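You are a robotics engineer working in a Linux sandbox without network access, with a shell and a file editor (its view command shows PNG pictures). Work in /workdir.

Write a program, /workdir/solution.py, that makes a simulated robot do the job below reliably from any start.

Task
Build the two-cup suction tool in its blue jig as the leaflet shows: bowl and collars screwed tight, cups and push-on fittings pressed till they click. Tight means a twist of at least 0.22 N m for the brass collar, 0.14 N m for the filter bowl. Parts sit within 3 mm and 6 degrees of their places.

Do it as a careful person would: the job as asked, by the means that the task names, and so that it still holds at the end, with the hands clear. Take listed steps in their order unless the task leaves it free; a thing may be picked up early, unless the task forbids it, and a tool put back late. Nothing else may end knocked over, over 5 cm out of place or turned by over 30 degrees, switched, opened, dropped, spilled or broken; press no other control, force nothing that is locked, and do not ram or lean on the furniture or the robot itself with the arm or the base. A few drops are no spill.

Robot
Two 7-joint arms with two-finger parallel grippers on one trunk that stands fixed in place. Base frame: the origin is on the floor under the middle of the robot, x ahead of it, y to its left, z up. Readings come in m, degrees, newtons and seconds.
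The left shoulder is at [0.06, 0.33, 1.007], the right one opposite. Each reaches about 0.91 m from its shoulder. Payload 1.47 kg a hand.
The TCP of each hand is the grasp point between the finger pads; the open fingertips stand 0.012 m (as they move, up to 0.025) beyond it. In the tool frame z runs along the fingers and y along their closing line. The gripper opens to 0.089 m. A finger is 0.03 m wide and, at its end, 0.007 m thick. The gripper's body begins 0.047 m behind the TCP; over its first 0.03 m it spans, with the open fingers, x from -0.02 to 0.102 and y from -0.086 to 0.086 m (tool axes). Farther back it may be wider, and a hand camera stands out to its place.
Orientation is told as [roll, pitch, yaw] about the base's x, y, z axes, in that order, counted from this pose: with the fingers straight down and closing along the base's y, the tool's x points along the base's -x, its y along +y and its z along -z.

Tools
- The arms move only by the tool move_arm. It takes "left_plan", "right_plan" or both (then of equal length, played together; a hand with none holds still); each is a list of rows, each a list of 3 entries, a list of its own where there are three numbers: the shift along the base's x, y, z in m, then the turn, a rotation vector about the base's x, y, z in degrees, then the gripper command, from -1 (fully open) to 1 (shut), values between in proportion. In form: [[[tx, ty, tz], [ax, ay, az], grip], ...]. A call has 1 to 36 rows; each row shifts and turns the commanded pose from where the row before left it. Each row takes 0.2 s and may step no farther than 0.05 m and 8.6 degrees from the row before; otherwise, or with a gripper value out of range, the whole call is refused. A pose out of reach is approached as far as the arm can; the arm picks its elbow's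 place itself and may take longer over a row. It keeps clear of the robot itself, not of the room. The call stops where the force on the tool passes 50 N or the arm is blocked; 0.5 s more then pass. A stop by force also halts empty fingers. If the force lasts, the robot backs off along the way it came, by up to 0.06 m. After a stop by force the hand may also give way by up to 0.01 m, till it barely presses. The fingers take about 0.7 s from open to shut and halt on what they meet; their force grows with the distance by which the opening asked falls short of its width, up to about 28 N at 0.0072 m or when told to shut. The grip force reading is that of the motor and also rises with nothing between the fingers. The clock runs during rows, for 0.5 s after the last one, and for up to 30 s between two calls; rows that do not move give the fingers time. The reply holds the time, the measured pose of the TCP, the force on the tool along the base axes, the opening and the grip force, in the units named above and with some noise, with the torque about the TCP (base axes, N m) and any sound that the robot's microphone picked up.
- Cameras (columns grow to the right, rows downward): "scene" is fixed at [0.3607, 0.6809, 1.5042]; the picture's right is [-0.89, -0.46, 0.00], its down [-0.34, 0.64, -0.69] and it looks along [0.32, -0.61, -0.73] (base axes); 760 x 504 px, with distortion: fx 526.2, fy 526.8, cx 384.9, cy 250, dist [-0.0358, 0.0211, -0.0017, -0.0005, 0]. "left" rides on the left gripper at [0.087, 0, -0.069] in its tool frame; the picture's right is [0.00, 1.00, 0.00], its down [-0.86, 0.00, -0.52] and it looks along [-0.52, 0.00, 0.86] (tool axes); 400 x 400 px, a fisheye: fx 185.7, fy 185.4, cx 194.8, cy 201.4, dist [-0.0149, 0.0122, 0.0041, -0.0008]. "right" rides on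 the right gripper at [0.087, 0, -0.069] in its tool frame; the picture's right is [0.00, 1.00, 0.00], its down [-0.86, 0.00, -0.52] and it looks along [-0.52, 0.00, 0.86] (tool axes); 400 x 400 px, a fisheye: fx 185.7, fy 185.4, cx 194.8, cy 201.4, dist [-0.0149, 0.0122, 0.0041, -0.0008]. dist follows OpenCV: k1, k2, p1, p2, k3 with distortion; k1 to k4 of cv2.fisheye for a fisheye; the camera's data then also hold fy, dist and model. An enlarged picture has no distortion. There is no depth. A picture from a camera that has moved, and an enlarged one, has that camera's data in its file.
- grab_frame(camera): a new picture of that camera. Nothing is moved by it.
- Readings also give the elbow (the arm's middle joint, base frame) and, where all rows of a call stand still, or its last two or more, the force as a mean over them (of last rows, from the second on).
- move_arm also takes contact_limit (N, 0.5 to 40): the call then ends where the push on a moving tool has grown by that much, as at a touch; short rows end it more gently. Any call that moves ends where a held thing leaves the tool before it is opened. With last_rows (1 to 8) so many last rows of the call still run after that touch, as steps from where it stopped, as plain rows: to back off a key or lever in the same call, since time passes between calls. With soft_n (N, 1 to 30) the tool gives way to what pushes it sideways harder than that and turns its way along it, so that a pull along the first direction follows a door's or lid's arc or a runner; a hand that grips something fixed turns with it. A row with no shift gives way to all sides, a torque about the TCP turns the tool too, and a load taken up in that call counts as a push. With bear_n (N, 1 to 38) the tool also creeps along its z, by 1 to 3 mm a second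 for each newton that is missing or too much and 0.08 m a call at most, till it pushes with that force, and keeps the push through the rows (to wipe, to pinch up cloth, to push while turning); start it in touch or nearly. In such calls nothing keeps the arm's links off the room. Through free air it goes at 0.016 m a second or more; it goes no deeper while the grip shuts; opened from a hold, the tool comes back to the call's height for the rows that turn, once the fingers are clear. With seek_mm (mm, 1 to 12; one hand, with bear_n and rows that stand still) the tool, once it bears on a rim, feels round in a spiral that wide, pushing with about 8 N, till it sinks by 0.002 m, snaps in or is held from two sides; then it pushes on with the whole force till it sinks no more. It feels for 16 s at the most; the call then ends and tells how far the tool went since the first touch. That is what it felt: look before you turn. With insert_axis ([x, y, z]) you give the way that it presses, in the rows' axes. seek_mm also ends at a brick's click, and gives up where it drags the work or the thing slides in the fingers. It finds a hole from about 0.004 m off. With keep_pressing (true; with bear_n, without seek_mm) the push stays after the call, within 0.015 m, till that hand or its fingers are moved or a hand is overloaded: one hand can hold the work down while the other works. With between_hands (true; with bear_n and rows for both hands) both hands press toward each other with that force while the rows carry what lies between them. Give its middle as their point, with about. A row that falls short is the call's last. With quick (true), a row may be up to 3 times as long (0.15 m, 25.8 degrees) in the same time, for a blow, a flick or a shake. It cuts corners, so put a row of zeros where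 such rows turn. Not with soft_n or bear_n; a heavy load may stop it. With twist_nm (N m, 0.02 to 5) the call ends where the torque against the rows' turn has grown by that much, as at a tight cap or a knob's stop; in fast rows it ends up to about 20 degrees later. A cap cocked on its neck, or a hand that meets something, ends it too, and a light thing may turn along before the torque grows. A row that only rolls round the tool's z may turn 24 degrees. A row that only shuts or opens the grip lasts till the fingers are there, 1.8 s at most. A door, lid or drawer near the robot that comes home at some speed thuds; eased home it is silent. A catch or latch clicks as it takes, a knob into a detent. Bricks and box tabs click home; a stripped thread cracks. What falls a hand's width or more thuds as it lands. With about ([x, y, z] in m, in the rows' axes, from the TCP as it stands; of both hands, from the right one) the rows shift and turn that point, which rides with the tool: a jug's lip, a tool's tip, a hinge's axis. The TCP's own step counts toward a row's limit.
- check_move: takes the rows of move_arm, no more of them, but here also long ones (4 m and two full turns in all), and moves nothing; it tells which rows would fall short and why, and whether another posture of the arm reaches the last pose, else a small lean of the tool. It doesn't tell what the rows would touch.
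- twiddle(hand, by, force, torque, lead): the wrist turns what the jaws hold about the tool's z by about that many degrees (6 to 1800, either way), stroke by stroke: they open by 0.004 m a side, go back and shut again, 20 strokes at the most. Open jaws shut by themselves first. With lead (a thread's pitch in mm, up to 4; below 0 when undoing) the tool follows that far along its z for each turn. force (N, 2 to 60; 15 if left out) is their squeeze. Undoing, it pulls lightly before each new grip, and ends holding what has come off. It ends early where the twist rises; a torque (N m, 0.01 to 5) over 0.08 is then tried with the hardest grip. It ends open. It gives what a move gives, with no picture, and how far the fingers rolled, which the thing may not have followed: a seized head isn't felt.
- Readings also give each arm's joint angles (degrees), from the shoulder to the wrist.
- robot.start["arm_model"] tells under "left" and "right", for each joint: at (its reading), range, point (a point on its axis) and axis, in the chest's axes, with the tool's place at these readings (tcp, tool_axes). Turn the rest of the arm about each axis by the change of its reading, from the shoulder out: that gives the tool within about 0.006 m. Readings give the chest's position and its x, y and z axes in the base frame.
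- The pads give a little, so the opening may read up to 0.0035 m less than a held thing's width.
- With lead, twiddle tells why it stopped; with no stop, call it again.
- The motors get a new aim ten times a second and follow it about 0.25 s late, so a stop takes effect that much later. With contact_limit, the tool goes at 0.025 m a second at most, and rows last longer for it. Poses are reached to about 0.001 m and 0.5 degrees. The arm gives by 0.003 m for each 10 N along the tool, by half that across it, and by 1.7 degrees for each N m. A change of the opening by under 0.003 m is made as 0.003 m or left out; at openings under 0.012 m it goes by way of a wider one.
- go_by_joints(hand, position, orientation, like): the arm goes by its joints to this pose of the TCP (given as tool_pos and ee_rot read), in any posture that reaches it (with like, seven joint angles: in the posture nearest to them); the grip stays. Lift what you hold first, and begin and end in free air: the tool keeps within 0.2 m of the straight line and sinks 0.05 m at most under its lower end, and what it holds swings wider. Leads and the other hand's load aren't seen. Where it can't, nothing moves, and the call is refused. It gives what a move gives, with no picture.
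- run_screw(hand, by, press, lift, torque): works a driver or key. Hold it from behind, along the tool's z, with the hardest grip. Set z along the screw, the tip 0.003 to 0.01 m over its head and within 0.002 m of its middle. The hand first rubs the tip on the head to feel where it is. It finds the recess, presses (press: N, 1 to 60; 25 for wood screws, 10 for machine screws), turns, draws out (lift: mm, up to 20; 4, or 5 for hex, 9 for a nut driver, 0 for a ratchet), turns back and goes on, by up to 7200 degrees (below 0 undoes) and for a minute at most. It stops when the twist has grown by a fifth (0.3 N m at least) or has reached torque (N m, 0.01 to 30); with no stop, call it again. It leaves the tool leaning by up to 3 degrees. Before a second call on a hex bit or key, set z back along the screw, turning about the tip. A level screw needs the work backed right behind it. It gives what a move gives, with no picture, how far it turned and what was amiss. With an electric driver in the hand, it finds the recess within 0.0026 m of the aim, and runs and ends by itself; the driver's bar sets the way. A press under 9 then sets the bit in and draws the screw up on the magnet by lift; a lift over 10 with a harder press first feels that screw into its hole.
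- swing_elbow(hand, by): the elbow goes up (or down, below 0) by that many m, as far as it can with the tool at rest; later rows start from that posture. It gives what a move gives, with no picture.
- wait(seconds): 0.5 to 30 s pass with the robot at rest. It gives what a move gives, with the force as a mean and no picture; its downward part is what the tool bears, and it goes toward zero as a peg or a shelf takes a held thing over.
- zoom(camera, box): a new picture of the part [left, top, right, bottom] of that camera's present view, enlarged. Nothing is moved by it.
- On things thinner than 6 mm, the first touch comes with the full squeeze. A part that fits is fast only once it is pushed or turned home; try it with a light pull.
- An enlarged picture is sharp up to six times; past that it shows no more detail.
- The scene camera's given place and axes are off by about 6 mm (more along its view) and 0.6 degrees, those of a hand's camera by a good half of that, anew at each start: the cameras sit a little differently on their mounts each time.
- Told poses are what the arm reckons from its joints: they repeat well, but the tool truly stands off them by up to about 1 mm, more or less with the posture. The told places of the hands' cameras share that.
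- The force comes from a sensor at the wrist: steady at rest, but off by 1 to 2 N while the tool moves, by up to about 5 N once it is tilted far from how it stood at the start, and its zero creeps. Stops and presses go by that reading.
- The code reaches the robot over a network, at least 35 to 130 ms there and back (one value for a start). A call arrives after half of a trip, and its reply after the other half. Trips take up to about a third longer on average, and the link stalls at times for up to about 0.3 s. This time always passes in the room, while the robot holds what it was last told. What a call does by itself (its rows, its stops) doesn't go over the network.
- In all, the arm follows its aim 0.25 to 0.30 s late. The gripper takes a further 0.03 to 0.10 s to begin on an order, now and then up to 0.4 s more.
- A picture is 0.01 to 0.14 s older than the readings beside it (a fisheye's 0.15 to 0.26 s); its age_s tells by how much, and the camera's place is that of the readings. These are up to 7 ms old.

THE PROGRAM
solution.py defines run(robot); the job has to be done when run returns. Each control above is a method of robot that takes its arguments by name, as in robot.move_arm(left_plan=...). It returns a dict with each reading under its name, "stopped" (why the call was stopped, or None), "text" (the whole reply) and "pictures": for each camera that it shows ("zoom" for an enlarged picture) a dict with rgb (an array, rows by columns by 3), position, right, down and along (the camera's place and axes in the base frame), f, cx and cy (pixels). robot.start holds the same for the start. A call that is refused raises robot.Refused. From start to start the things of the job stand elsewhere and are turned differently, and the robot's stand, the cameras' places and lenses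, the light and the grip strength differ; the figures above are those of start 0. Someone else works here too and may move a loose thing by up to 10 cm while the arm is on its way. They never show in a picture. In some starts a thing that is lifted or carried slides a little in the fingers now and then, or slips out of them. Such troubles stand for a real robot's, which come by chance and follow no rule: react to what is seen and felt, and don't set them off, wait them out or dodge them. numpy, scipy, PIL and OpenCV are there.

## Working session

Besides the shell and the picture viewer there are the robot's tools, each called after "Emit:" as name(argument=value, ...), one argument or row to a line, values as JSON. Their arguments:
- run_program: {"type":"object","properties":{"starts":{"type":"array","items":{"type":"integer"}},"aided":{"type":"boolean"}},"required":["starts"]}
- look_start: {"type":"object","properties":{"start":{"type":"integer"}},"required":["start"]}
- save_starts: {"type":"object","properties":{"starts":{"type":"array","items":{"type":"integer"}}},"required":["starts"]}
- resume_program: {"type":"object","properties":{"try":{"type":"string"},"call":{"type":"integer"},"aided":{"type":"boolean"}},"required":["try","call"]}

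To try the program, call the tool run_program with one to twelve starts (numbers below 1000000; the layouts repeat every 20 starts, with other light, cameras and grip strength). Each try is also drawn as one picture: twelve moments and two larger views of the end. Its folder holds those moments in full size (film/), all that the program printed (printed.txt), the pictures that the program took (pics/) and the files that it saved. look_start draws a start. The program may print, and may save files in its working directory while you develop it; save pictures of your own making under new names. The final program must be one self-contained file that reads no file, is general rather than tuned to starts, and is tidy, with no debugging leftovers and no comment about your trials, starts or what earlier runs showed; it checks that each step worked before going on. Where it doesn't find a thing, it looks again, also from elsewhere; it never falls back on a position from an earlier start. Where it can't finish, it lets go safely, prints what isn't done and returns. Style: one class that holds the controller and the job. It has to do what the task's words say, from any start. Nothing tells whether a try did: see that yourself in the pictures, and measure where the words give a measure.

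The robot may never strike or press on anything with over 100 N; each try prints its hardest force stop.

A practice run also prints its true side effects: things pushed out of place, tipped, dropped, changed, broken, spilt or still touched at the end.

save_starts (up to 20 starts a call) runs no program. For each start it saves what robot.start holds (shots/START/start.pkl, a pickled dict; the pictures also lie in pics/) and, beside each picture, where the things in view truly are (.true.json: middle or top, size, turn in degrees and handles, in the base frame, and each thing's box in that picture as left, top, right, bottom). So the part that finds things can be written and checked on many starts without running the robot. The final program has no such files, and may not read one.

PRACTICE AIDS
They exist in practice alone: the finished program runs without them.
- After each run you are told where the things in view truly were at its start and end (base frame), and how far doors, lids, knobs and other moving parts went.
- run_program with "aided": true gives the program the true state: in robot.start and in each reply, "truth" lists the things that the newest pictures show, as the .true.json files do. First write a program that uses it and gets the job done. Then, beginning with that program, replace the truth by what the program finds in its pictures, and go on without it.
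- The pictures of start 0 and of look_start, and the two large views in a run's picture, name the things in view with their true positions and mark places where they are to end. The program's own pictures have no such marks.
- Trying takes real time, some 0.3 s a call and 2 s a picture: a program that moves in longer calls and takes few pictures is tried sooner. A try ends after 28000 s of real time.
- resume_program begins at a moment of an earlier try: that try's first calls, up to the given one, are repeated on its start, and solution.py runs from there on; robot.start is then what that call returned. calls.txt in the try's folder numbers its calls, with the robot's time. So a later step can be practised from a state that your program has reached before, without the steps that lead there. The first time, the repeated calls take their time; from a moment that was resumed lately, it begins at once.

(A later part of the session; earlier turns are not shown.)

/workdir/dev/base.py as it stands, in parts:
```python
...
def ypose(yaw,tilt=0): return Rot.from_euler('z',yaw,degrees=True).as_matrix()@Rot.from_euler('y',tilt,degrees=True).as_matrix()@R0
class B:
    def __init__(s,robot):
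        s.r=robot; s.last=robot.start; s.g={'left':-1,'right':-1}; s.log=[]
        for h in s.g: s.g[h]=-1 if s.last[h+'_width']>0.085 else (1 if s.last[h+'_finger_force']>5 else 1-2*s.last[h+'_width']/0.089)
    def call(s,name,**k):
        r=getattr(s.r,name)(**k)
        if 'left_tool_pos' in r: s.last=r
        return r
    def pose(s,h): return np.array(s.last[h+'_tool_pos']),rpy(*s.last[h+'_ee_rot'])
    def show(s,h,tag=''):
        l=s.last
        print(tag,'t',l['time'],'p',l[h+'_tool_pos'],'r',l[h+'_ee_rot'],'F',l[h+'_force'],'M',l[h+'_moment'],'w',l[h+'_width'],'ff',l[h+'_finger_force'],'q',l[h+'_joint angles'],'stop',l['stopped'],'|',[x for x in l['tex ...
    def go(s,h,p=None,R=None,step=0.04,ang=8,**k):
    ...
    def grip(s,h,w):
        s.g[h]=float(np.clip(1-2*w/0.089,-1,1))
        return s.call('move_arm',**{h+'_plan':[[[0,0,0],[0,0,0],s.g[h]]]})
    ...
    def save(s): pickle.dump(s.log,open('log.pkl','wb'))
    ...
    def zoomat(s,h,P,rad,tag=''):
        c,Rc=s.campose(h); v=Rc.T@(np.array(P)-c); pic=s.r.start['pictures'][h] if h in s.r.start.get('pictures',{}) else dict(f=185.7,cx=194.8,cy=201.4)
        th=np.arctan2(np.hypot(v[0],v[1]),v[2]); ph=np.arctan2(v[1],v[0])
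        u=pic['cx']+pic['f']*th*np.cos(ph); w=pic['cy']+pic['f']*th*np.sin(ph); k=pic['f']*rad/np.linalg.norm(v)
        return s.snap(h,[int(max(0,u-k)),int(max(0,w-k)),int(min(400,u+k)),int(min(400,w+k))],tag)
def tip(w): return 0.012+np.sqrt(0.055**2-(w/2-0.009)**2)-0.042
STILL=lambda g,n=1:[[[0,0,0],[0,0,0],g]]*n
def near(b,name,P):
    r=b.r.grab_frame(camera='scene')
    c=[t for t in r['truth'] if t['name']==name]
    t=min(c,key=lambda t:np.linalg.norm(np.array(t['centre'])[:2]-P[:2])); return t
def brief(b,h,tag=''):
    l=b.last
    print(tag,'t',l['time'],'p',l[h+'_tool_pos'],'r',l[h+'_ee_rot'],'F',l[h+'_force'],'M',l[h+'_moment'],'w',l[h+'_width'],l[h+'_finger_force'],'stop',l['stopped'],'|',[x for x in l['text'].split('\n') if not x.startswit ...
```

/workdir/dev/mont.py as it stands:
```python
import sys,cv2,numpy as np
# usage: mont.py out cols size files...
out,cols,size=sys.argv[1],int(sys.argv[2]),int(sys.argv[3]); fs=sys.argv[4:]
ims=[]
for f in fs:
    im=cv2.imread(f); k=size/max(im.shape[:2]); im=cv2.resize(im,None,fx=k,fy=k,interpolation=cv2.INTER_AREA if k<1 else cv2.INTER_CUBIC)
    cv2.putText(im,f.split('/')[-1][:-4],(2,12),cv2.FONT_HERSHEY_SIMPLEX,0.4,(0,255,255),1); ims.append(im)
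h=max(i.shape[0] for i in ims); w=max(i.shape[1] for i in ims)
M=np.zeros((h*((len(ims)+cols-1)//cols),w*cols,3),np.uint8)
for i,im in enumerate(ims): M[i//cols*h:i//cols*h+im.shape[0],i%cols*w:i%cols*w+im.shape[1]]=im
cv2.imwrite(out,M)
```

View /workdir/dev/m.png

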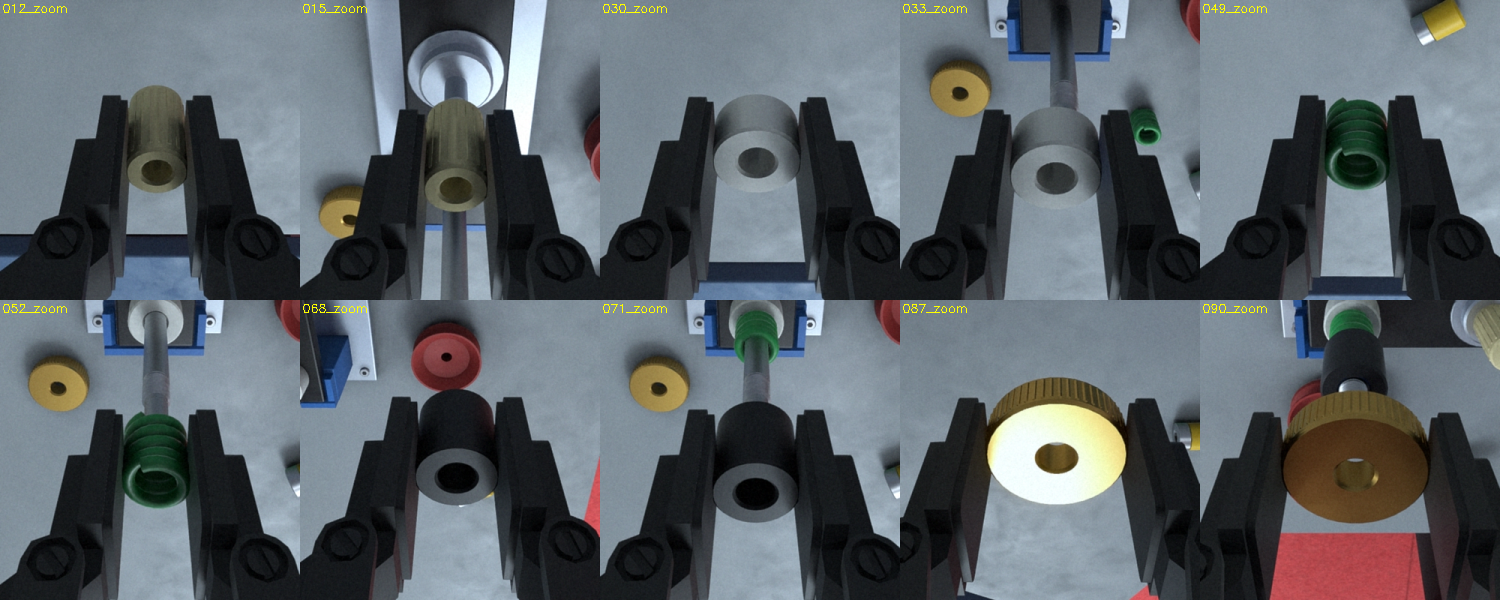

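```bash
cd /workdir; cat > dev/e5.py <<'EOF'
def run(robot):
    b=B(robot); h='left'
    b.call('wait',seconds=0.5) ; b.g={'left':1,'right':-1}
    off=0.0254
    def tr():
        t=near(b,'brass collar',np.array([0.68,0.215])); print('     ',t['centre'],t['yaw'],t['tilt'])
    b.go(h,[0.68,0.215,0.90],step=0.005,contact_limit=5); brief(b,h,'down'); tr()
    for i in range(5):
        b.call('twiddle',hand=h,by=360,lead=1.5,torque=0.3); brief(b,h,'tw'); print(b.last['left_joint angles']); tr()
    b.save()
EOF
sed -i 's/for h in s.g: s.g\[h\]=/for h in (s.g if "left_width" in s.last else []): s.g[h]=/' dev/base.py
cat dev/base.py dev/e5.py > solution.py
```

```text
(no output)
```

Emit:
resume_program(
  try="runs/007_start0",
  call=80,
  aided=true,
)

```text
start 0: the program ran to its end; ended at 261 s after 13 calls; force stops 0; side effects: none; picture: runs/008_start0/film.png
truly, at the start (base frame, m): guide bush middle [0.741, 0.364, 0.748], turned -86.0 degrees; stem spring middle [0.615, 0.33, 0.752], turned -62.0 degrees; stem sleeve middle [0.571, 0.147, 0.753], turned 82.0 degrees; guide bush middle [0.58, -0.223, 0.748], turned 138.0 degrees; stem spring middle [0.527, 0.132, 0.752], turned -135.0 degrees; stem sleeve middle [0.79, 0.083, 0.753], turned -176.0 degrees; filter element middle [0.705, 0.412, 0.755], turned 67.0 degrees; brass collar middle [0.748, 0.302, 0.746], turned -94.0 degrees; bellows cup middle [0.577, 0.233, 0.752], turned 13.0 degrees; brass collar middle [0.777, -0.123, 0.746], turned -43.0 degrees; bellows cup middle [0.68, -0.283, 0.752], turned -157.0 degrees; filter bowl middle [0.584, -0.12, 0.757], turned -148.0 degrees; vacuum sensor middle [0.552, 0.385, 0.752], turned -148.0 degrees; vacuum ejector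 middle [0.521, 0.005, 0.753], turned 47.0 degrees; bronze silencer middle [0.766, -0.062, 0.749], turned -165.0 degrees; tool bar middle [0.68, 0.09, 0.825], turned -90.0 degrees
truly, at the end (base frame, m): guide bush middle [0.68, 0.215, 0.814], turned -81.0 degrees; stem spring middle [0.68, 0.215, 0.834], turned -41.0 degrees; stem sleeve middle [0.68, 0.215, 0.859], turned 86.0 degrees; guide bush middle [0.58, -0.223, 0.748], turned 138.0 degrees; stem spring middle [0.527, 0.132, 0.752], turned -135.0 degrees; stem sleeve middle [0.79, 0.083, 0.753], turned -176.0 degrees; filter element middle [0.68, 0.15, 0.83], turned 67.0 degrees; brass collar middle [0.68, 0.215, 0.879], turned -37.0 degrees; bellows cup middle [0.577, 0.233, 0.752], turned 13.0 degrees; brass collar middle [0.777, -0.123, 0.746], turned -43.0 degrees; bellows cup middle [0.68, -0.283, 0.752], turned -157.0 degrees; filter bowl middle [0.584, -0.12, 0.757], turned -148.0 degrees; vacuum sensor middle [0.552, 0.385, 0.752], turned -148.0 degrees; vacuum ejector middle [0.521, 0.005, 0.753], turned 47.0 degrees; tool bar middle [0.68, 0.09, 0.825], turned -90.0 degrees; suction tool leaflet middle [0.949, 0.107, 0.873], turned -84.0 degrees
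down t 127.0 p [0.6807, 0.2156, 0.9065] r [-0.1, 0.0, 179.8] F [-0.3, 0.4, 0.5] M [0.03, -0.06, 0.02] w 0.042 27.7 stop stopped in row 6 (left hand): the force on the tool changed by as much as was asked; the commanded pose now lies on the row's line, as far along as the tool got | ["stopped in row 6 (left hand): the force on the tool changed by as much as was asked; the commanded pose now lies on the row's line, as far along as the tool got"]
      [0.68, 0.215, 0.887] -35.0 0
tw t 146.7 p [0.6796, 0.2159, 0.9053] r [0.2, 0.1, -0.4] F [0.1, -0.1, -0.2] M [0.02, 0.02, 0.01] w 0.0633 0.1 stop None | ['fingers rolled: 360.0', 'strokes: 3']
[-7.3, 37.1, 25.1, 78.5, -16.2, 68.1, -161.0]
      [0.68, 0.215, 0.885] -35.0 0
tw t 175.2 p [0.6796, 0.2153, 0.9041] r [0.5, 0.2, -0.7] F [0.2, -0.1, -0.3] M [0.01, 0.02, 0.0] w 0.0633 0.0 stop None | ['fingers rolled: 360.0', 'strokes: 3']
[-9.1, 37.9, 28.1, 78.2, -18.5, 68.6, -159.9]
      [0.68, 0.215, 0.884] -35.0 0
tw t 203.6 p [0.6807, 0.2157, 0.9021] r [-0.3, 0.3, -0.6] F [-0.1, 0.1, -0.3] M [-0.02, -0.01, 0.0] w 0.0633 0.0 stop None | ['fingers rolled: 360.0', 'strokes: 3']
[-10.6, 38.6, 29.9, 78.1, -19.1, 68.6, -159.7]
      [0.68, 0.215, 0.882] -36.0 0
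tw t 232.1 p [0.6792, 0.2156, 0.9016] r [0.5, 0.6, -0.7] F [0.1, 0.2, 0.0] M [-0.03, 0.02, 0.0] w 0.0633 0.1 stop None | ['fingers rolled: 360.0', 'strokes: 3']
[-10.6, 38.9, 30.5, 78.0, -20.3, 69.2, -159.0]
      [0.68, 0.215, 0.881] -37.0 0
tw t 260.6 p [0.6805, 0.2159, 0.8998] r [0.2, 0.3, -0.9] F [0.0, 0.4, 0.0] M [-0.07, 0.0, 0.0] w 0.0633 0.0 stop None | ['fingers rolled: 360.0', 'strokes: 3']
[-11.2, 39.1, 31.1, 78.2, -20.7, 68.7, -159.1]
      [0.68, 0.215, 0.879] -37.0 0
```

```bash
cd /workdir; d=$(ls -d runs/* | tail -1); cat $d/printed.txt | cut -c1-420 | head -8
```

```text
down t 127.0 p [0.6807, 0.2156, 0.9065] r [-0.1, 0.0, 179.8] F [-0.3, 0.4, 0.5] M [0.03, -0.06, 0.02] w 0.042 27.7 stop stopped in row 6 (left hand): the force on the tool changed by as much as was asked; the commanded pose now lies on the row's line, as far along as the tool got | ["stopped in row 6 (left hand): the force on the tool changed by as much as was asked; the commanded pose now lies on the row's line, as 
      [0.68, 0.215, 0.887] -35.0 0
tw t 146.7 p [0.6796, 0.2159, 0.9053] r [0.2, 0.1, -0.4] F [0.1, -0.1, -0.2] M [0.02, 0.02, 0.01] w 0.0633 0.1 stop None | ['fingers rolled: 360.0', 'strokes: 3']
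[-7.3, 37.1, 25.1, 78.5, -16.2, 68.1, -161.0]
      [0.68, 0.215, 0.885] -35.0 0
tw t 175.2 p [0.6796, 0.2153, 0.9041] r [0.5, 0.2, -0.7] F [0.2, -0.1, -0.3] M [0.01, 0.02, 0.0] w 0.0633 0.0 stop None | ['fingers rolled: 360.0', 'strokes: 3']
[-9.1, 37.9, 28.1, 78.2, -18.5, 68.6, -159.9]
      [0.68, 0.215, 0.884] -35.0 0
```

```bash
cd /workdir; ls runs dev; cat runs/008_start0/calls.txt | tail -15
cat > dev/e6.py <<'EOF'
def run(robot):
    b=B(robot); h='left'
    b.call('wait',seconds=0.5) ; b.g={'left':-0.4,'right':-1}
    def tr():
        t=near(b,'brass collar',np.array([0.68,0.215])); print('     ',t['centre'],t['yaw'],t['tilt'])
    for k in range(4):
        b.go(h,[0.68,0.2153,0.8995],ypose(150)); b.go(h,[0.68,0.2153,0.8995],ypose(270),ang=20); b.call('wait',seconds=0.5); brief(b,h,'ready')
        b.grip(h,0); brief(b,h,'shut')
        stop=False
        for i in range(8):
            b.call('move_arm',left_plan=[[[0,0,-0.0015*10/360],[0,0,-10],1]]*3,twist_nm=0.12); brief(b,h,'turn')
            if b.last['stopped']: stop=True; break
        tr()
        if stop:
            for i in range(6):
                b.call('move_arm',left_plan=[[[0,0,0],[0,0,-2],1]]); brief(b,h,'  more')
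                if abs(b.last['left_moment'][2])>0.35: break
            tr(); break
        b.grip(h,0.054)
    b.grip(h,0.06); b.go(h,[0.68,0.215,0.97]); tr()
    b.save()
EOF
cat dev/base.py dev/e6.py > solution.py
```

```text
dev:
a1.py
a2.py
a3.py
a4.py
a5.py
base.py
e1.py
e2.py
e3.py
e4.py
e5.py
kin.py
leaflet.png
m.png
m2.png
mont.py
scenes0.png
scenes1.png
util.py

runs:
002_start0
003_start2
004_start0
005_start0
006_start0
007_start0
008_start0
79 123.0 s move_arm
80 124.0 s move_arm
81 125.1 s wait
82 127.0 s move_arm
83 127.1 s grab_frame
84 146.7 s twiddle
85 146.8 s grab_frame
86 175.2 s twiddle
87 175.3 s grab_frame
88 203.6 s twiddle
89 203.7 s grab_frame
90 232.1 s twiddle
91 232.2 s grab_frame
92 260.6 s twiddle
93 260.6 s grab_frame
```

```bash
cd /workdir; python3 - <<'EOF'
s=open('dev/e6.py').read()
s=s.replace("b.go(h,[0.68,0.2153,0.8995],ypose(270),ang=20);","b.go(h,[0.68,0.2153,0.8995],ypose(270));")
s=s.replace("b.call('move_arm',left_plan=[[[0,0,-0.0015*10/360],[0,0,-10],1]]*3,twist_nm=0.12)","b.call('move_arm',left_plan=[[[0,0,-0.0015*7.5/360],[0,0,-7.5],1]]*4,twist_nm=0.12)")
s=s.replace("    b.save()","""    for row in ([[0,0,0],[0,0,20],-0.3],[[0,0,-0.0001],[0,0,-20],-0.3],[[0.0002,0,0],[0.05,0,20],-0.3]):
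        try: b.call('move_arm',left_plan=[row]*3); brief(b,h,'roll')
        except robot.Refused as e: print('refused',row,e)
    b.save()""")
open('dev/e6.py','w').write(s)
EOF
cat dev/base.py dev/e6.py > solution.py
```

```text
(no output)
```

Emit:
resume_program(
  try="runs/008_start0",
  call=92,
  aided=true,
)

```text
start 0: the program ran to its end; ended at 313 s after 35 calls; force stops 0; side effects: none; picture: runs/009_start0/film.png
truly, at the start (base frame, m): guide bush middle [0.741, 0.364, 0.748], turned -86.0 degrees; stem spring middle [0.615, 0.33, 0.752], turned -62.0 degrees; stem sleeve middle [0.571, 0.147, 0.753], turned 82.0 degrees; guide bush middle [0.58, -0.223, 0.748], turned 138.0 degrees; stem spring middle [0.527, 0.132, 0.752], turned -135.0 degrees; stem sleeve middle [0.79, 0.083, 0.753], turned -176.0 degrees; filter element middle [0.705, 0.412, 0.755], turned 67.0 degrees; brass collar middle [0.748, 0.302, 0.746], turned -94.0 degrees; bellows cup middle [0.577, 0.233, 0.752], turned 13.0 degrees; brass collar middle [0.777, -0.123, 0.746], turned -43.0 degrees; bellows cup middle [0.68, -0.283, 0.752], turned -157.0 degrees; filter bowl middle [0.584, -0.12, 0.757], turned -148.0 degrees; vacuum sensor middle [0.552, 0.385, 0.752], turned -148.0 degrees; vacuum ejector middle [0.521, 0.005, 0.753], turned 47.0 degrees; bronze silencer middle [0.766, -0.062, 0.749], turned -165.0 degrees; tool bar middle [0.68, 0.09, 0.825], turned -90.0 degrees
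truly, at the end (base frame, m): guide bush middle [0.68, 0.215, 0.814], turned -81.0 degrees; stem spring middle [0.68, 0.215, 0.834], turned -41.0 degrees; stem sleeve middle [0.681, 0.214, 0.859], turned 86.0 degrees; guide bush middle [0.58, -0.223, 0.748], turned 138.0 degrees; stem spring middle [0.527, 0.132, 0.752], turned -135.0 degrees; stem sleeve middle [0.79, 0.083, 0.753], turned -176.0 degrees; filter element middle [0.68, 0.15, 0.83], turned 67.0 degrees; brass collar middle [0.68, 0.215, 0.878], turned -42.0 degrees; bellows cup middle [0.577, 0.233, 0.752], turned 13.0 degrees; brass collar middle [0.777, -0.123, 0.746], turned -43.0 degrees; bellows cup middle [0.68, -0.283, 0.752], turned -157.0 degrees; filter bowl middle [0.584, -0.12, 0.757], turned -148.0 degrees; vacuum sensor middle [0.552, 0.385, 0.752], turned -148.0 degrees; vacuum ejector middle [0.521, 0.005, 0.753], turned 47.0 degrees; bronze silencer middle [0.766, -0.062, 0.749], turned -165.0 degrees; tool bar middle [0.68, 0.09, 0.825], turned -90.0 degrees
[-0.1, 0.25, 0.04] w 0.0416 27.3 stop None | []
turn t 282.2 p [0.6804, 0.2161, 0.8992] r [0.1, 0.0, 90.0] F [-2.1, 2.4, 0.0] M [-0.01, 0.03, 0.02] w 0.0416 27.2 stop None | []
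turn t 283.7 p [0.6804, 0.2161, 0.899] r [-0.1, 0.0, 60.1] F [-0.2, 0.9, -0.1] M [0.06, 0.03, 0.02] w 0.0416 27.8 stop None | []
turn t 285.5 p [0.6806, 0.2159, 0.8989] r [-0.2, 0.1, 30.2] F [0.3, 0.0, -0.1] M [-0.1, 0.0, 0.0] w 0.0416 28.0 stop None | []
      [0.68, 0.215, 0.878] 83.0 0
ready t 295.1 p [0.6802, 0.2153, 0.9003] r [-0.2, -0.2, -90.3] F [0.2, 0.3, -0.4] M [-0.04, 0.01, 0.0] w 0.0539 0.0 stop None | []
shut t 296.7 p [0.6805, 0.2154, 0.9004] r [-0.3, -0.2, -90.3] F [-2.2, -0.6, 0.2] M [-0.04, 0.08, 0.01] w 0.0416 27.7 stop None | []
turn t 298.1 p [0.6804, 0.2153, 0.9003] r [-0.4, -0.2, -120.1] F [-2.5, -0.7, 0.2] M [-0.02, 0.1, 0.01] w 0.0416 27.9 stop None | []
turn t 299.6 p [0.6803, 0.2154, 0.9002] r [-0.3, -0.2, -150.1] F [-1.2, -0.3, -0.1] M [-0.06, 0.0, 0.02] w 0.0416 27.6 stop None | []
turn t 301.4 p [0.6803, 0.2156, 0.9] r [-0.1, -0.4, 179.6] F [-2.1, -0.5, 0.0] M [0.02, 0.13, -0.03] w 0.0416 27.9 stop None | []
turn t 303.1 p [0.6798, 0.2158, 0.8999] r [0.0, -0.1, 151.8] F [-0.4, 0.1, -0.1] M [-0.12, 0.07, -0.15] w 0.0416 28.2 stop stopped in row 4 (left hand): the torque grew by the amount asked; the commanded pose is now the measured one | ['stopped in row 4 (left hand): the torque grew by the amount asked; the commanded pose is now the measured one']
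      [0.68, 0.215, 0.878] -35.0 0
  more t 304.0 p [0.6798, 0.2158, 0.8999] r [0.0, -0.1, 150.4] F [-0.1, -0.3, -0.2] M [0.0, 0.03, 0.21] w 0.0416 27.7 stop None | []
  more t 304.9 p [0.6798, 0.2158, 0.8999] r [0.0, -0.1, 148.5] F [0.1, -0.3, 0.0] M [0.03, 0.02, 0.26] w 0.0416 27.6 stop None | []
  more t 305.7 p [0.6798, 0.2159, 0.8999] r [0.0, -0.1, 146.4] F [0.4, -0.1, -0.1] M [0.06, 0.01, 0.31] w 0.0416 27.7 stop None | []
  more t 306.6 p [0.6798, 0.2159, 0.8999] r [0.0, -0.1, 144.6] F [0.2, 0.2, -0.2] M [-0.05, 0.06, 0.36] w 0.0416 27.7 stop None | []
      [0.68, 0.215, 0.878] -42.0 0
      [0.68, 0.215, 0.878] -42.0 0
roll t 310.1 p [0.6802, 0.2148, 0.97] r [0.0, -0.1, -156.1] F [0.1, 0.2, -0.2] M [-0.02, 0.01, 0.0] w 0.0567 0.0 stop None | []
roll t 311.6 p [0.6803, 0.215, 0.9692] r [0.0, -0.1, 143.6] F [0.1, 0.4, -0.1] M [-0.05, 0.02, -0.01] w 0.0567 0.1 stop None | []
roll t 312.8 p [0.6812, 0.2154, 0.97] r [-0.1, -0.2, -156.0] F [0.4, 0.4, -0.2] M [-0.04, 0.05, 0.0] w 0.0567 0.1 stop None | []
```

```bash
cd /workdir; d=$(ls -d runs/* | tail -1); cat $d/printed.txt | cut -c1-260 | head -40
```

```text
ready t 270.8 p [0.681, 0.2157, 0.9002] r [-0.1, 0.2, -90.1] F [0.0, 0.2, 0.0] M [-0.03, 0.0, 0.0] w 0.0633 0.2 stop None | []
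shut t 272.6 p [0.6806, 0.2157, 0.9002] r [0.0, 0.2, -90.1] F [-0.8, 0.2, 0.0] M [-0.02, -0.02, 0.02] w 0.0416 28.3 stop None | []
turn t 274.1 p [0.6804, 0.2157, 0.9001] r [-0.1, 0.1, -119.8] F [-0.4, 0.6, 0.2] M [-0.04, 0.0, 0.01] w 0.0416 27.3 stop None | []
turn t 275.9 p [0.6804, 0.2159, 0.9] r [0.0, 0.1, -149.7] F [-0.8, 0.9, -0.2] M [-0.28, -0.09, 0.02] w 0.0416 27.9 stop None | []
turn t 277.9 p [0.6797, 0.2163, 0.8996] r [-0.1, -0.1, 179.9] F [-2.4, 2.1, 0.0] M [-0.16, 0.07, 0.03] w 0.0416 27.8 stop None | []
turn t 279.3 p [0.6797, 0.2162, 0.8995] r [-0.1, 0.0, 150.0] F [-2.3, 2.3, 0.2] M [-0.14, 0.13, -0.02] w 0.0416 28.0 stop None | []
turn t 280.8 p [0.6799, 0.2159, 0.8994] r [-0.1, -0.2, 120.1] F [-3.3, 2.2, 0.0] M [-0.1, 0.25, 0.04] w 0.0416 27.3 stop None | []
turn t 282.2 p [0.6804, 0.2161, 0.8992] r [0.1, 0.0, 90.0] F [-2.1, 2.4, 0.0] M [-0.01, 0.03, 0.02] w 0.0416 27.2 stop None | []
turn t 283.7 p [0.6804, 0.2161, 0.899] r [-0.1, 0.0, 60.1] F [-0.2, 0.9, -0.1] M [0.06, 0.03, 0.02] w 0.0416 27.8 stop None | []
turn t 285.5 p [0.6806, 0.2159, 0.8989] r [-0.2, 0.1, 30.2] F [0.3, 0.0, -0.1] M [-0.1, 0.0, 0.0] w 0.0416 28.0 stop None | []
      [0.68, 0.215, 0.878] 83.0 0
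ready t 295.1 p [0.6802, 0.2153, 0.9003] r [-0.2, -0.2, -90.3] F [0.2, 0.3, -0.4] M [-0.04, 0.01, 0.0] w 0.0539 0.0 stop None | []
shut t 296.7 p [0.6805, 0.2154, 0.9004] r [-0.3, -0.2, -90.3] F [-2.2, -0.6, 0.2] M [-0.04, 0.08, 0.01] w 0.0416 27.7 stop None | []
turn t 298.1 p [0.6804, 0.2153, 0.9003] r [-0.4, -0.2, -120.1] F [-2.5, -0.7, 0.2] M [-0.02, 0.1, 0.01] w 0.0416 27.9 stop None | []
turn t 299.6 p [0.6803, 0.2154, 0.9002] r [-0.3, -0.2, -150.1] F [-1.2, -0.3, -0.1] M [-0.06, 0.0, 0.02] w 0.0416 27.6 stop None | []
turn t 301.4 p [0.6803, 0.2156, 0.9] r [-0.1, -0.4, 179.6] F [-2.1, -0.5, 0.0] M [0.02, 0.13, -0.03] w 0.0416 27.9 stop None | []
turn t 303.1 p [0.6798, 0.2158, 0.8999] r [0.0, -0.1, 151.8] F [-0.4, 0.1, -0.1] M [-0.12, 0.07, -0.15] w 0.0416 28.2 stop stopped in row 4 (left hand): the torque grew by the amount asked; the commanded pose is now the measured one | ['stopped in row 4 (left 
      [0.68, 0.215, 0.878] -35.0 0
  more t 304.0 p [0.6798, 0.2158, 0.8999] r [0.0, -0.1, 150.4] F [-0.1, -0.3, -0.2] M [0.0, 0.03, 0.21] w 0.0416 27.7 stop None | []
  more t 304.9 p [0.6798, 0.2158, 0.8999] r [0.0, -0.1, 148.5] F [0.1, -0.3, 0.0] M [0.03, 0.02, 0.26] w 0.0416 27.6 stop None | []
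  more t 305.7 p [0.6798, 0.2159, 0.8999] r [0.0, -0.1, 146.4] F [0.4, -0.1, -0.1] M [0.06, 0.01, 0.31] w 0.0416 27.7 stop None | []
  more t 306.6 p [0.6798, 0.2159, 0.8999] r [0.0, -0.1, 144.6] F [0.2, 0.2, -0.2] M [-0.05, 0.06, 0.36] w 0.0416 27.7 stop None | []
      [0.68, 0.215, 0.878] -42.0 0
      [0.68, 0.215, 0.878] -42.0 0
roll t 310.1 p [0.6802, 0.2148, 0.97] r [0.0, -0.1, -156.1] F [0.1, 0.2, -0.2] M [-0.02, 0.01, 0.0] w 0.0567 0.0 stop None | []
roll t 311.6 p [0.6803, 0.215, 0.9692] r [0.0, -0.1, 143.6] F [0.1, 0.4, -0.1] M [-0.05, 0.02, -0.01] w 0.0567 0.1 stop None | []
roll t 312.8 p [0.6812, 0.2154, 0.97] r [-0.1, -0.2, -156.0] F [0.4, 0.4, -0.2] M [-0.04, 0.05, 0.0] w 0.0567 0.1 stop None | []
```

```bash
cd /workdir; cat > dev/e7.py <<'EOF'
def run(robot):
    b=B(robot); h='left'
    b.go('right',[0.35,-0.4,1.05],ypose(0))
    b.call('go_by_joints',hand=h,position=[0.55,0.35,0.95],orientation=[0,0,90],like=[0,0,0,90,0,90,-90]); b.show(h)
    def tr(name,P):
        t=near(b,name,np.array(P)); print('     ',name,t['centre'],t['yaw'],t['tilt']); return t
    def standup(name,P,w,L,s,spot,dz=0.0):
        t=tr(name,P); yaw=t['yaw']%360; a=np.array([np.cos(np.radians(yaw)),np.sin(np.radians(yaw)),0]); c=np.array(t['centre']); bot=c-a*L/2
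        R=ypose(yaw,45); corner=np.r_[(bot+a*s)[:2],0.7415]; p=corner-R@np.array([-0.0155,0,tip(w)])
        b.go(h,[p[0],p[1],0.93],ypose(yaw)); b.grip(h,w+0.016); b.go(h,p+[0,0,0.06],R); b.go(h,p,R,step=0.015); b.grip(h,0); brief(b,h,'tilt grip')
        p,R=b.pose(h); loc=R.T@(bot-p)
        b.go(h,p+[0,0,0.12],R); b.zoomat(h,b.pose(h)[0]+R@loc,0.045,name)
        R2=ypose(40,-45); p2=np.r_[spot,0.74]-R2@loc
        b.go(h,p+[0,0,0.12],ypose(yaw,0)); b.go(h,p2+[0,0,0.12],ypose(40,0)); b.go(h,p2+[0,0,0.03],R2); b.go(h,p2+[0,0,0.003],R2,step=0.015); b.go(h,p2-[0,0,0.003],R2,step=0.002,contact_limit=3); brief(b,h,'set down'); print('  expected',p2)
        b.grip(h,w+0.016); b.go(h,p2+[0,0,0.08],R2); return tr(name,spot)
    def pick(name,P,dia,tipz,yaw=90):
        t=near(b,name,np.array(P)); c=t['centre']
        b.go(h,[c[0],c[1],0.85],ypose(yaw)); b.grip(h,min(0.089,dia+0.016))
        b.go(h,[c[0],c[1],0.74+tipz+tip(dia)],ypose(yaw),step=0.02); b.grip(h,0); brief(b,h,'grip '+name)
        off=b.pose(h)[0][2]-0.74
        b.go(h,[c[0],c[1],0.93],ypose(yaw)); b.zoomat(h,b.pose(h)[0]-[0,0,0.025],0.04,name)
        return off
    def press(name,xy,ztop,zseat,off,yaw=90):
        b.go(h,[xy[0],xy[1],0.93],ypose(yaw)); b.go(h,[xy[0],xy[1],ztop+off+0.003],ypose(yaw),step=0.02); b.call('wait',seconds=0.5); brief(b,h,'above')
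        b.go(h,[xy[0],xy[1],zseat+off-0.003],ypose(yaw),step=0.003,contact_limit=4); brief(b,h,'touch'); print('   bottom z',b.pose(h)[0][2]-off); tr(name,xy)
        for f in (10,20,30,38):
            b.call('move_arm',left_plan=STILL(1,6),bear_n=f); brief(b,h,f'bear {f}'); print('   bottom z',b.pose(h)[0][2]-off); tr(name,xy)
            if 'click' in b.last['text']: break
    def release(name,dia):
        b.grip(h,dia+0.012); p=b.pose(h)[0]; b.go(h,[p[0],p[1],0.95]); tr(name,p)
    t=standup('vacuum sensor',[0.552,0.385],0.024,0.036,0.026,[0.5,0.42])
    off=pick('vacuum sensor',t['centre'],0.024,0.014)
    press('vacuum sensor',[0.68,0.09],0.817,0.806,off); release('vacuum sensor',0.024)
    # ejector: turn it on the table first
    t=tr('vacuum ejector',[0.52,0]); y=t['yaw']; a=np.array([np.cos(np.radians(y)),np.sin(np.radians(y)),0]); c=np.array(t['centre'])-a*0.0045
    b.go(h,[c[0],c[1],0.93],ypose(y)); b.grip(h,0.056); b.go(h,[c[0],c[1],0.744+tip(0.038)],ypose(y),step=0.03); b.grip(h,0); brief(b,h,'ej')
    b.go(h,[c[0],c[1],0.85]); b.go(h,[0.52,0.42,0.85],ypose(200)); b.go(h,[0.52,0.42,0.7445+tip(0.038)],ypose(200),step=0.02); b.grip(h,0.056); b.go(h,[0.52,0.42,0.85])
    t=standup('vacuum ejector',[0.52,0.42],0.038,0.035,0.0245,[0.5,0.42])
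    print(t)
    off=pick('vacuum ejector',t['centre'],0.038,0.008,yaw=40)
    press('vacuum ejector',[0.68,0.03],0.817,0.806,off); release('vacuum ejector',0.038)
    b.zoomat(h,[0.68,0.03,0.83],0.05,'ej')
    # bowl
    t=standup('filter bowl',[0.584,-0.12],0.032,0.044,0.03,[0.5,0.42])
    off=pick('filter bowl',t['centre'],0.032,0.028)
    b.go(h,[0.68,0.15,0.95],ypose(130)); b.go(h,[0.68,0.15,0.83+off],ypose(130),step=0.02); b.go(h,[0.68,0.15,0.80+off],ypose(130),step=0.004,contact_limit=4); brief(b,h,'touch'); print('   bottom z',b.pose(h)[0][2]-off); tr('filter bowl',[0.68,0.15])
    b.save()
EOF
cat dev/base.py dev/e7.py > solution.py
```

```text
(no output)
```

Emit:
run_program(
  starts=[0],
  aided=true,
)

```text
start 0: the program ran to its end; ended at 162 s after 118 calls; force stops 0; side effects: suction bowl is still touched; picture: runs/010_start0/film.png
truly, at the start (base frame, m): guide bush middle [0.741, 0.364, 0.748], turned -86.0 degrees; stem spring middle [0.615, 0.33, 0.752], turned -62.0 degrees; stem sleeve middle [0.571, 0.147, 0.753], turned 82.0 degrees; guide bush middle [0.58, -0.223, 0.748], turned 138.0 degrees; stem spring middle [0.527, 0.132, 0.752], turned -135.0 degrees; stem sleeve middle [0.79, 0.083, 0.753], turned -176.0 degrees; filter element middle [0.705, 0.412, 0.755], turned 67.0 degrees; brass collar middle [0.748, 0.302, 0.746], turned -94.0 degrees; bellows cup middle [0.577, 0.233, 0.752], turned 13.0 degrees; brass collar middle [0.777, -0.123, 0.746], turned -43.0 degrees; bellows cup middle [0.68, -0.283, 0.752], turned -157.0 degrees; filter bowl middle [0.584, -0.12, 0.757], turned -148.0 degrees; vacuum sensor middle [0.552, 0.385, 0.752], turned -148.0 degrees; vacuum ejector middle [0.521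, 0.005, 0.753], turned 47.0 degrees; bronze silencer middle [0.766, -0.062, 0.749], turned -165.0 degrees; tool bar middle [0.68, 0.09, 0.825], turned -90.0 degrees
truly, at the end (base frame, m): guide bush middle [0.741, 0.364, 0.748], turned -86.0 degrees; stem spring middle [0.615, 0.33, 0.752], turned -62.0 degrees; stem sleeve middle [0.571, 0.147, 0.753], turned 82.0 degrees; guide bush middle [0.58, -0.223, 0.748], turned 138.0 degrees; stem spring middle [0.527, 0.132, 0.752], turned -135.0 degrees; stem sleeve middle [0.79, 0.083, 0.753], turned -176.0 degrees; filter element middle [0.705, 0.412, 0.755], turned 67.0 degrees; brass collar middle [0.748, 0.302, 0.746], turned -94.0 degrees; bellows cup middle [0.577, 0.233, 0.752], turned 13.0 degrees; brass collar middle [0.777, -0.123, 0.746], turned -43.0 degrees; bellows cup middle [0.68, -0.283, 0.752], turned -157.0 degrees; filter bowl middle [0.68, 0.15, 0.835], turned -98.0 degrees; vacuum sensor middle [0.68, 0.09, 0.824], turned -142.0 degrees; vacuum ejector middle [0.68, 0.03, 0.825], turned -90.0 degrees; tool bar middle [0.68, 0.09, 0.825], turned -90.0 degrees; suction tool leaflet middle [0.949, 0.107, 0.873], turned -84.0 degrees
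ot | ["stopped in row 5 (left hand): the force on the tool changed by as much as was asked; the commanded pose now lies on the row's line, as far along as the tool got"]
   bottom z 0.8137
      vacuum ejector [0.681, 0.029, 0.832] -90.0 0
bear 10 t 111.8 p [0.6809, 0.0308, 0.8392] r [0.0, -0.1, 89.9] F [-4.4, 5.0, 9.2] M [0.15, 0.17, 0.01] w 0.0381 28.5 stop None | []
   bottom z 0.8067
      vacuum ejector [0.681, 0.029, 0.825] -90.0 0
bear 20 t 113.8 p [0.681, 0.0308, 0.8391] r [0.0, -0.1, 89.9] F [-9.8, 7.9, 19.8] M [0.25, 0.38, 0.0] w 0.0381 28.0 stop None | []
   bottom z 0.8066
      vacuum ejector [0.681, 0.029, 0.825] -90.0 0
bear 30 t 115.8 p [0.681, 0.0308, 0.8391] r [0.0, -0.1, 89.9] F [-15.3, 10.8, 30.2] M [0.34, 0.58, 0.03] w 0.0381 28.0 stop None | []
   bottom z 0.8066
      vacuum ejector [0.681, 0.029, 0.825] -90.0 0
bear 38 t 117.7 p [0.681, 0.0308, 0.839] r [-0.1, -0.1, 89.9] F [-19.7, 13.1, 38.1] M [0.41, 0.72, 0.03] w 0.0381 28.3 stop None | []
   bottom z 0.8065
      vacuum ejector [0.681, 0.029, 0.825] -90.0 0
      vacuum ejector [0.681, 0.029, 0.825] -90.0 0
      filter bowl [0.584, -0.12, 0.757] -148.0 91
tilt grip t 131.2 p [0.5712, -0.1275, 0.7699] r [0.2, 44.7, -148.0] F [0.2, -0.2, 0.0] M [0.03, 0.02, 0.03] w 0.0343 28.0 stop None | []
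set down t 144.4 p [0.4901, 0.4118, 0.7772] r [0.2, -45.0, 39.8] F [0.1, -0.4, 0.7] M [0.01, 0.01, 0.02] w 0.0343 28.0 stop stopped in row 4 (left hand): the force on the tool changed by as much as was asked; the commanded pose now lies on the row's line, as far along as the tool got | ["stopped in row 4 (left hand): the force on the tool changed by as much as was asked; the commanded pose now lies on the row's line, as far along as the tool got"]
  expected [0.49045815 0.41160159 0.77689734]
      filter bowl [0.501, 0.42, 0.762] -141.0 0
grip filter bowl t 152.6 p [0.5008, 0.4199, 0.7926] r [0.1, 0.2, 90.2] F [0.3, 0.0, -0.2] M [0.01, 0.04, 0.01] w 0.0339 27.4 stop None | []
touch t 161.6 p [0.6804, 0.1502, 0.8656] r [0.0, 0.0, 130.1] F [0.2, 0.6, 0.4] M [-0.06, 0.03, 0.03] w 0.0336 27.7 stop stopped in row 6 (left hand): the force on the tool changed by as much as was asked; the commanded pose now lies on the row's line, as far along as the tool got | ["stopped in row 6 (left hand): the force on the tool changed by as much as was asked; the commanded pose now lies on the row's line, as far along as the tool got"]
   bottom z 0.8130000000000001
      filter bowl [0.68, 0.15, 0.835] -98.0 0
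```

```bash
cd /workdir; d=$(ls -d runs/* | tail -1); cat $d/printed.txt | cut -c1-300 | sed 's/the commanded pose.*//' | head -50; tail -2 $d/calls.txt; python3 dev/mont.py dev/m.png 4 300 $(ls $d/pics/*zoom.png | head -12)
```

```text
 t 5.0 p [0.5505, 0.3501, 0.9497] r [-0.1, 0.2, 89.9] F [-0.3, 0.4, 0.1] M [-0.05, -0.03, 0.01] w 0.0889 ff 0.0 q [-5.0, 4.9, 2.6, 114.1, 0.0, 60.9, -92.5] stop None | []
      vacuum sensor [0.552, 0.385, 0.752] -148.0 90
tilt grip t 15.0 p [0.5398, 0.3775, 0.77] r [0.0, 44.8, -148.2] F [0.2, 0.2, 0.1] M [-0.02, 0.04, 0.0] w 0.0241 27.1 stop None | []
set down t 27.8 p [0.487, 0.4093, 0.7719] r [-0.2, -45.1, 39.9] F [0.1, 0.0, 0.3] M [-0.01, 0.04, 0.0] w 0.0241 27.9 stop stopped in row 4 (left hand): the force on the tool changed by as much as was asked; 
  expected [0.48629246 0.40850867 0.77238338]
      vacuum sensor [0.502, 0.421, 0.758] -141.0 0
grip vacuum sensor t 36.3 p [0.5024, 0.4214, 0.7798] r [0.1, 0.0, 90.2] F [0.4, 0.2, 0.5] M [0.0, 0.0, 0.01] w 0.0234 27.8 stop None | []
above t 43.0 p [0.6796, 0.0892, 0.8597] r [0.0, 0.1, 90.0] F [0.1, -0.1, -0.3] M [0.02, 0.0, 0.01] w 0.0234 28.2 stop None | []
touch t 44.6 p [0.6805, 0.0892, 0.8553] r [0.0, 0.1, 90.0] F [-0.1, 0.2, 0.0] M [-0.01, -0.02, 0.0] w 0.0234 28.1 stop stopped in row 5 (left hand): the force on the tool changed by as much as was asked; 
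   bottom z 0.8154999999999999
      vacuum sensor [0.681, 0.088, 0.834] -141.0 0
bear 10 t 46.5 p [0.6803, 0.0903, 0.8465] r [-0.1, 0.0, 90.1] F [-3.9, 3.8, 9.1] M [0.1, 0.12, 0.02] w 0.0234 27.9 stop None | []
   bottom z 0.8067
      vacuum sensor [0.68, 0.089, 0.825] -141.0 1
bear 20 t 48.5 p [0.6806, 0.0904, 0.8464] r [-0.2, -0.1, 90.1] F [-9.9, 6.5, 20.2] M [0.15, 0.32, 0.01] w 0.0234 28.2 stop None | []
   bottom z 0.8066
      vacuum sensor [0.681, 0.089, 0.825] -141.0 1
bear 30 t 50.5 p [0.6803, 0.0908, 0.8451] r [-0.2, 0.1, 90.1] F [-15.5, 8.8, 30.3] M [0.18, 0.49, 0.0] w 0.0234 28.1 stop None | ['heard: snap']
   bottom z 0.8052999999999999
      vacuum sensor [0.681, 0.089, 0.824] -141.0 0
bear 38 t 52.4 p [0.6803, 0.0897, 0.8414] r [-0.3, 0.1, 90.1] F [-17.5, 8.9, 35.6] M [0.21, 0.62, 0.05] w 0.0234 27.5 stop None | []
   bottom z 0.8016
      vacuum sensor [0.681, 0.089, 0.824] -142.0 0
      vacuum sensor [0.68, 0.09, 0.824] -142.0 0
      vacuum ejector [0.521, 0.005, 0.753] 47.0 90
ej t 61.8 p [0.518, 0.0009, 0.7681] r [0.1, 0.0, 47.2] F [0.1, 0.4, -0.2] M [0.0, 0.02, 0.0] w 0.0381 27.6 stop None | []
      vacuum ejector [0.516, 0.418, 0.753] -160.0 90
tilt grip t 80.0 p [0.5048, 0.4133, 0.7694] r [0.1, 45.1, -160.2] F [0.5, 0.4, 0.3] M [-0.02, 0.02, 0.01] w 0.0381 28.1 stop None | []
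set down t 92.9 p [0.4869, 0.4097, 0.7687] r [0.0, -45.0, 40.0] F [0.2, 0.3, 0.2] M [-0.04, 0.06, 0.01] w 0.0381 27.9 stop stopped in row 4 (left hand): the force on the tool changed by as much as was asked; 
  expected [0.48691831 0.40999725 0.76960027]
      vacuum ejector [0.5, 0.42, 0.757] -140.0 0
{'name': 'vacuum ejector', 'centre': [0.5, 0.42, 0.757], 'size': [0.026, 0.038, 0.035], 'yaw': -140.0, 'tilt': 0, 'foot_top_z': [0.74, 0.775]}
grip vacuum ejector t 100.9 p [0.4998, 0.4198, 0.7725] r [0.1, 0.0, 39.8] F [-0.6, 0.1, 0.6] M [-0.02, 0.03, 0.0] w 0.0381 27.9 stop None | []
above t 108.3 p [0.6799, 0.0306, 0.8534] r [0.1, 0.0, 90.3] F [0.1, 0.0, -1.0] M [0.0, 0.02, 0.0] w 0.0381 27.5 stop None | []
touch t 109.9 p [0.6808, 0.0309, 0.8462] r [0.2, 0.0, 89.8] F [0.3, 0.4, -0.9] M [-0.03, 0.04, 0.0] w 0.0381 27.5 stop stopped in row 5 (left hand): the force on the tool changed by as much as was asked; 
   bottom z 0.8137
      vacuum ejector [0.681, 0.029, 0.832] -90.0 0
bear 10 t 111.8 p [0.6809, 0.0308, 0.8392] r [0.0, -0.1, 89.9] F [-4.4, 5.0, 9.2] M [0.15, 0.17, 0.01] w 0.0381 28.5 stop None | []
   bottom z 0.8067
      vacuum ejector [0.681, 0.029, 0.825] -90.0 0
bear 20 t 113.8 p [0.681, 0.0308, 0.8391] r [0.0, -0.1, 89.9] F [-9.8, 7.9, 19.8] M [0.25, 0.38, 0.0] w 0.0381 28.0 stop None | []
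   bottom z 0.8066
      vacuum ejector [0.681, 0.029, 0.825] -90.0 0
bear 30 t 115.8 p [0.681, 0.0308, 0.8391] r [0.0, -0.1, 89.9] F [-15.3, 10.8, 30.2] M [0.34, 0.58, 0.03] w 0.0381 28.0 stop None | []
   bottom z 0.8066
      vacuum ejector [0.681, 0.029, 0.825] -90.0 0
bear 38 t 117.7 p [0.681, 0.0308, 0.839] r [-0.1, -0.1, 89.9] F [-19.7, 13.1, 38.1] M [0.41, 0.72, 0.03] w 0.0381 28.3 stop None | []
   bottom z 0.8065
      vacuum ejector [0.681, 0.029, 0.825] -90.0 0
      vacuum ejector [0.681, 0.029, 0.825] -90.0 0
117 161.6 s move_arm
118 161.7 s grab_frame
```

View /workdir/dev/m.png

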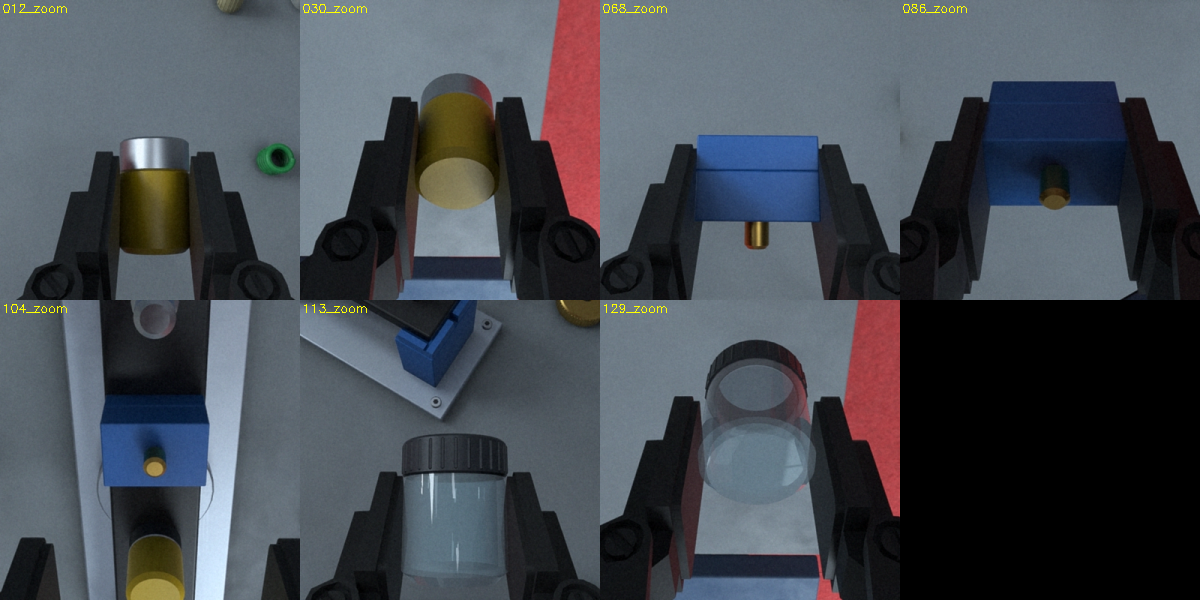

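```bash
cd /workdir; grep -n -E " (108.3|109.9|161.6) s" runs/010_start0/calls.txt; cat > dev/e8.py <<'EOF'
def run(robot):
    b=B(robot); h='left'
    b.call('wait',seconds=0.5) ; b.g={'left':1,'right':-1}
    def tr(name,P):
        t=near(b,name,np.array(P)); print('     ',name,t['centre'],t['yaw'],t['tilt']); return t
    name='vacuum ejector'; xy=[0.68,0.03]; off=0.0325
    for f in (6,15,22,30,38,38):
        b.call('move_arm',left_plan=STILL(1,6),bear_n=f,soft_n=1); brief(b,h,f'bear {f}'); print('   bottom z',b.pose(h)[0][2]-off)
        if 'snap' in b.last['text']: break
    tr(name,xy)
    b.call('wait',seconds=1); brief(b,h,'wait')
    b.call('move_arm',left_plan=STILL(1,1)); brief(b,h,'still')
    b.call('move_arm',left_plan=[[[0,0,0.001],[0,0,0],1]]); brief(b,h,'up1')
    b.call('move_arm',left_plan=[[[0,0,0.001],[0,0,0],1]]); brief(b,h,'up1')
    b.grip(h,0.05); brief(b,h,'open');tr(name,xy)
EOF
cat dev/base.py dev/e8.py > solution.py
```

```text
77:77 108.3 s wait
78:78 109.9 s move_arm
117:117 161.6 s move_arm
```

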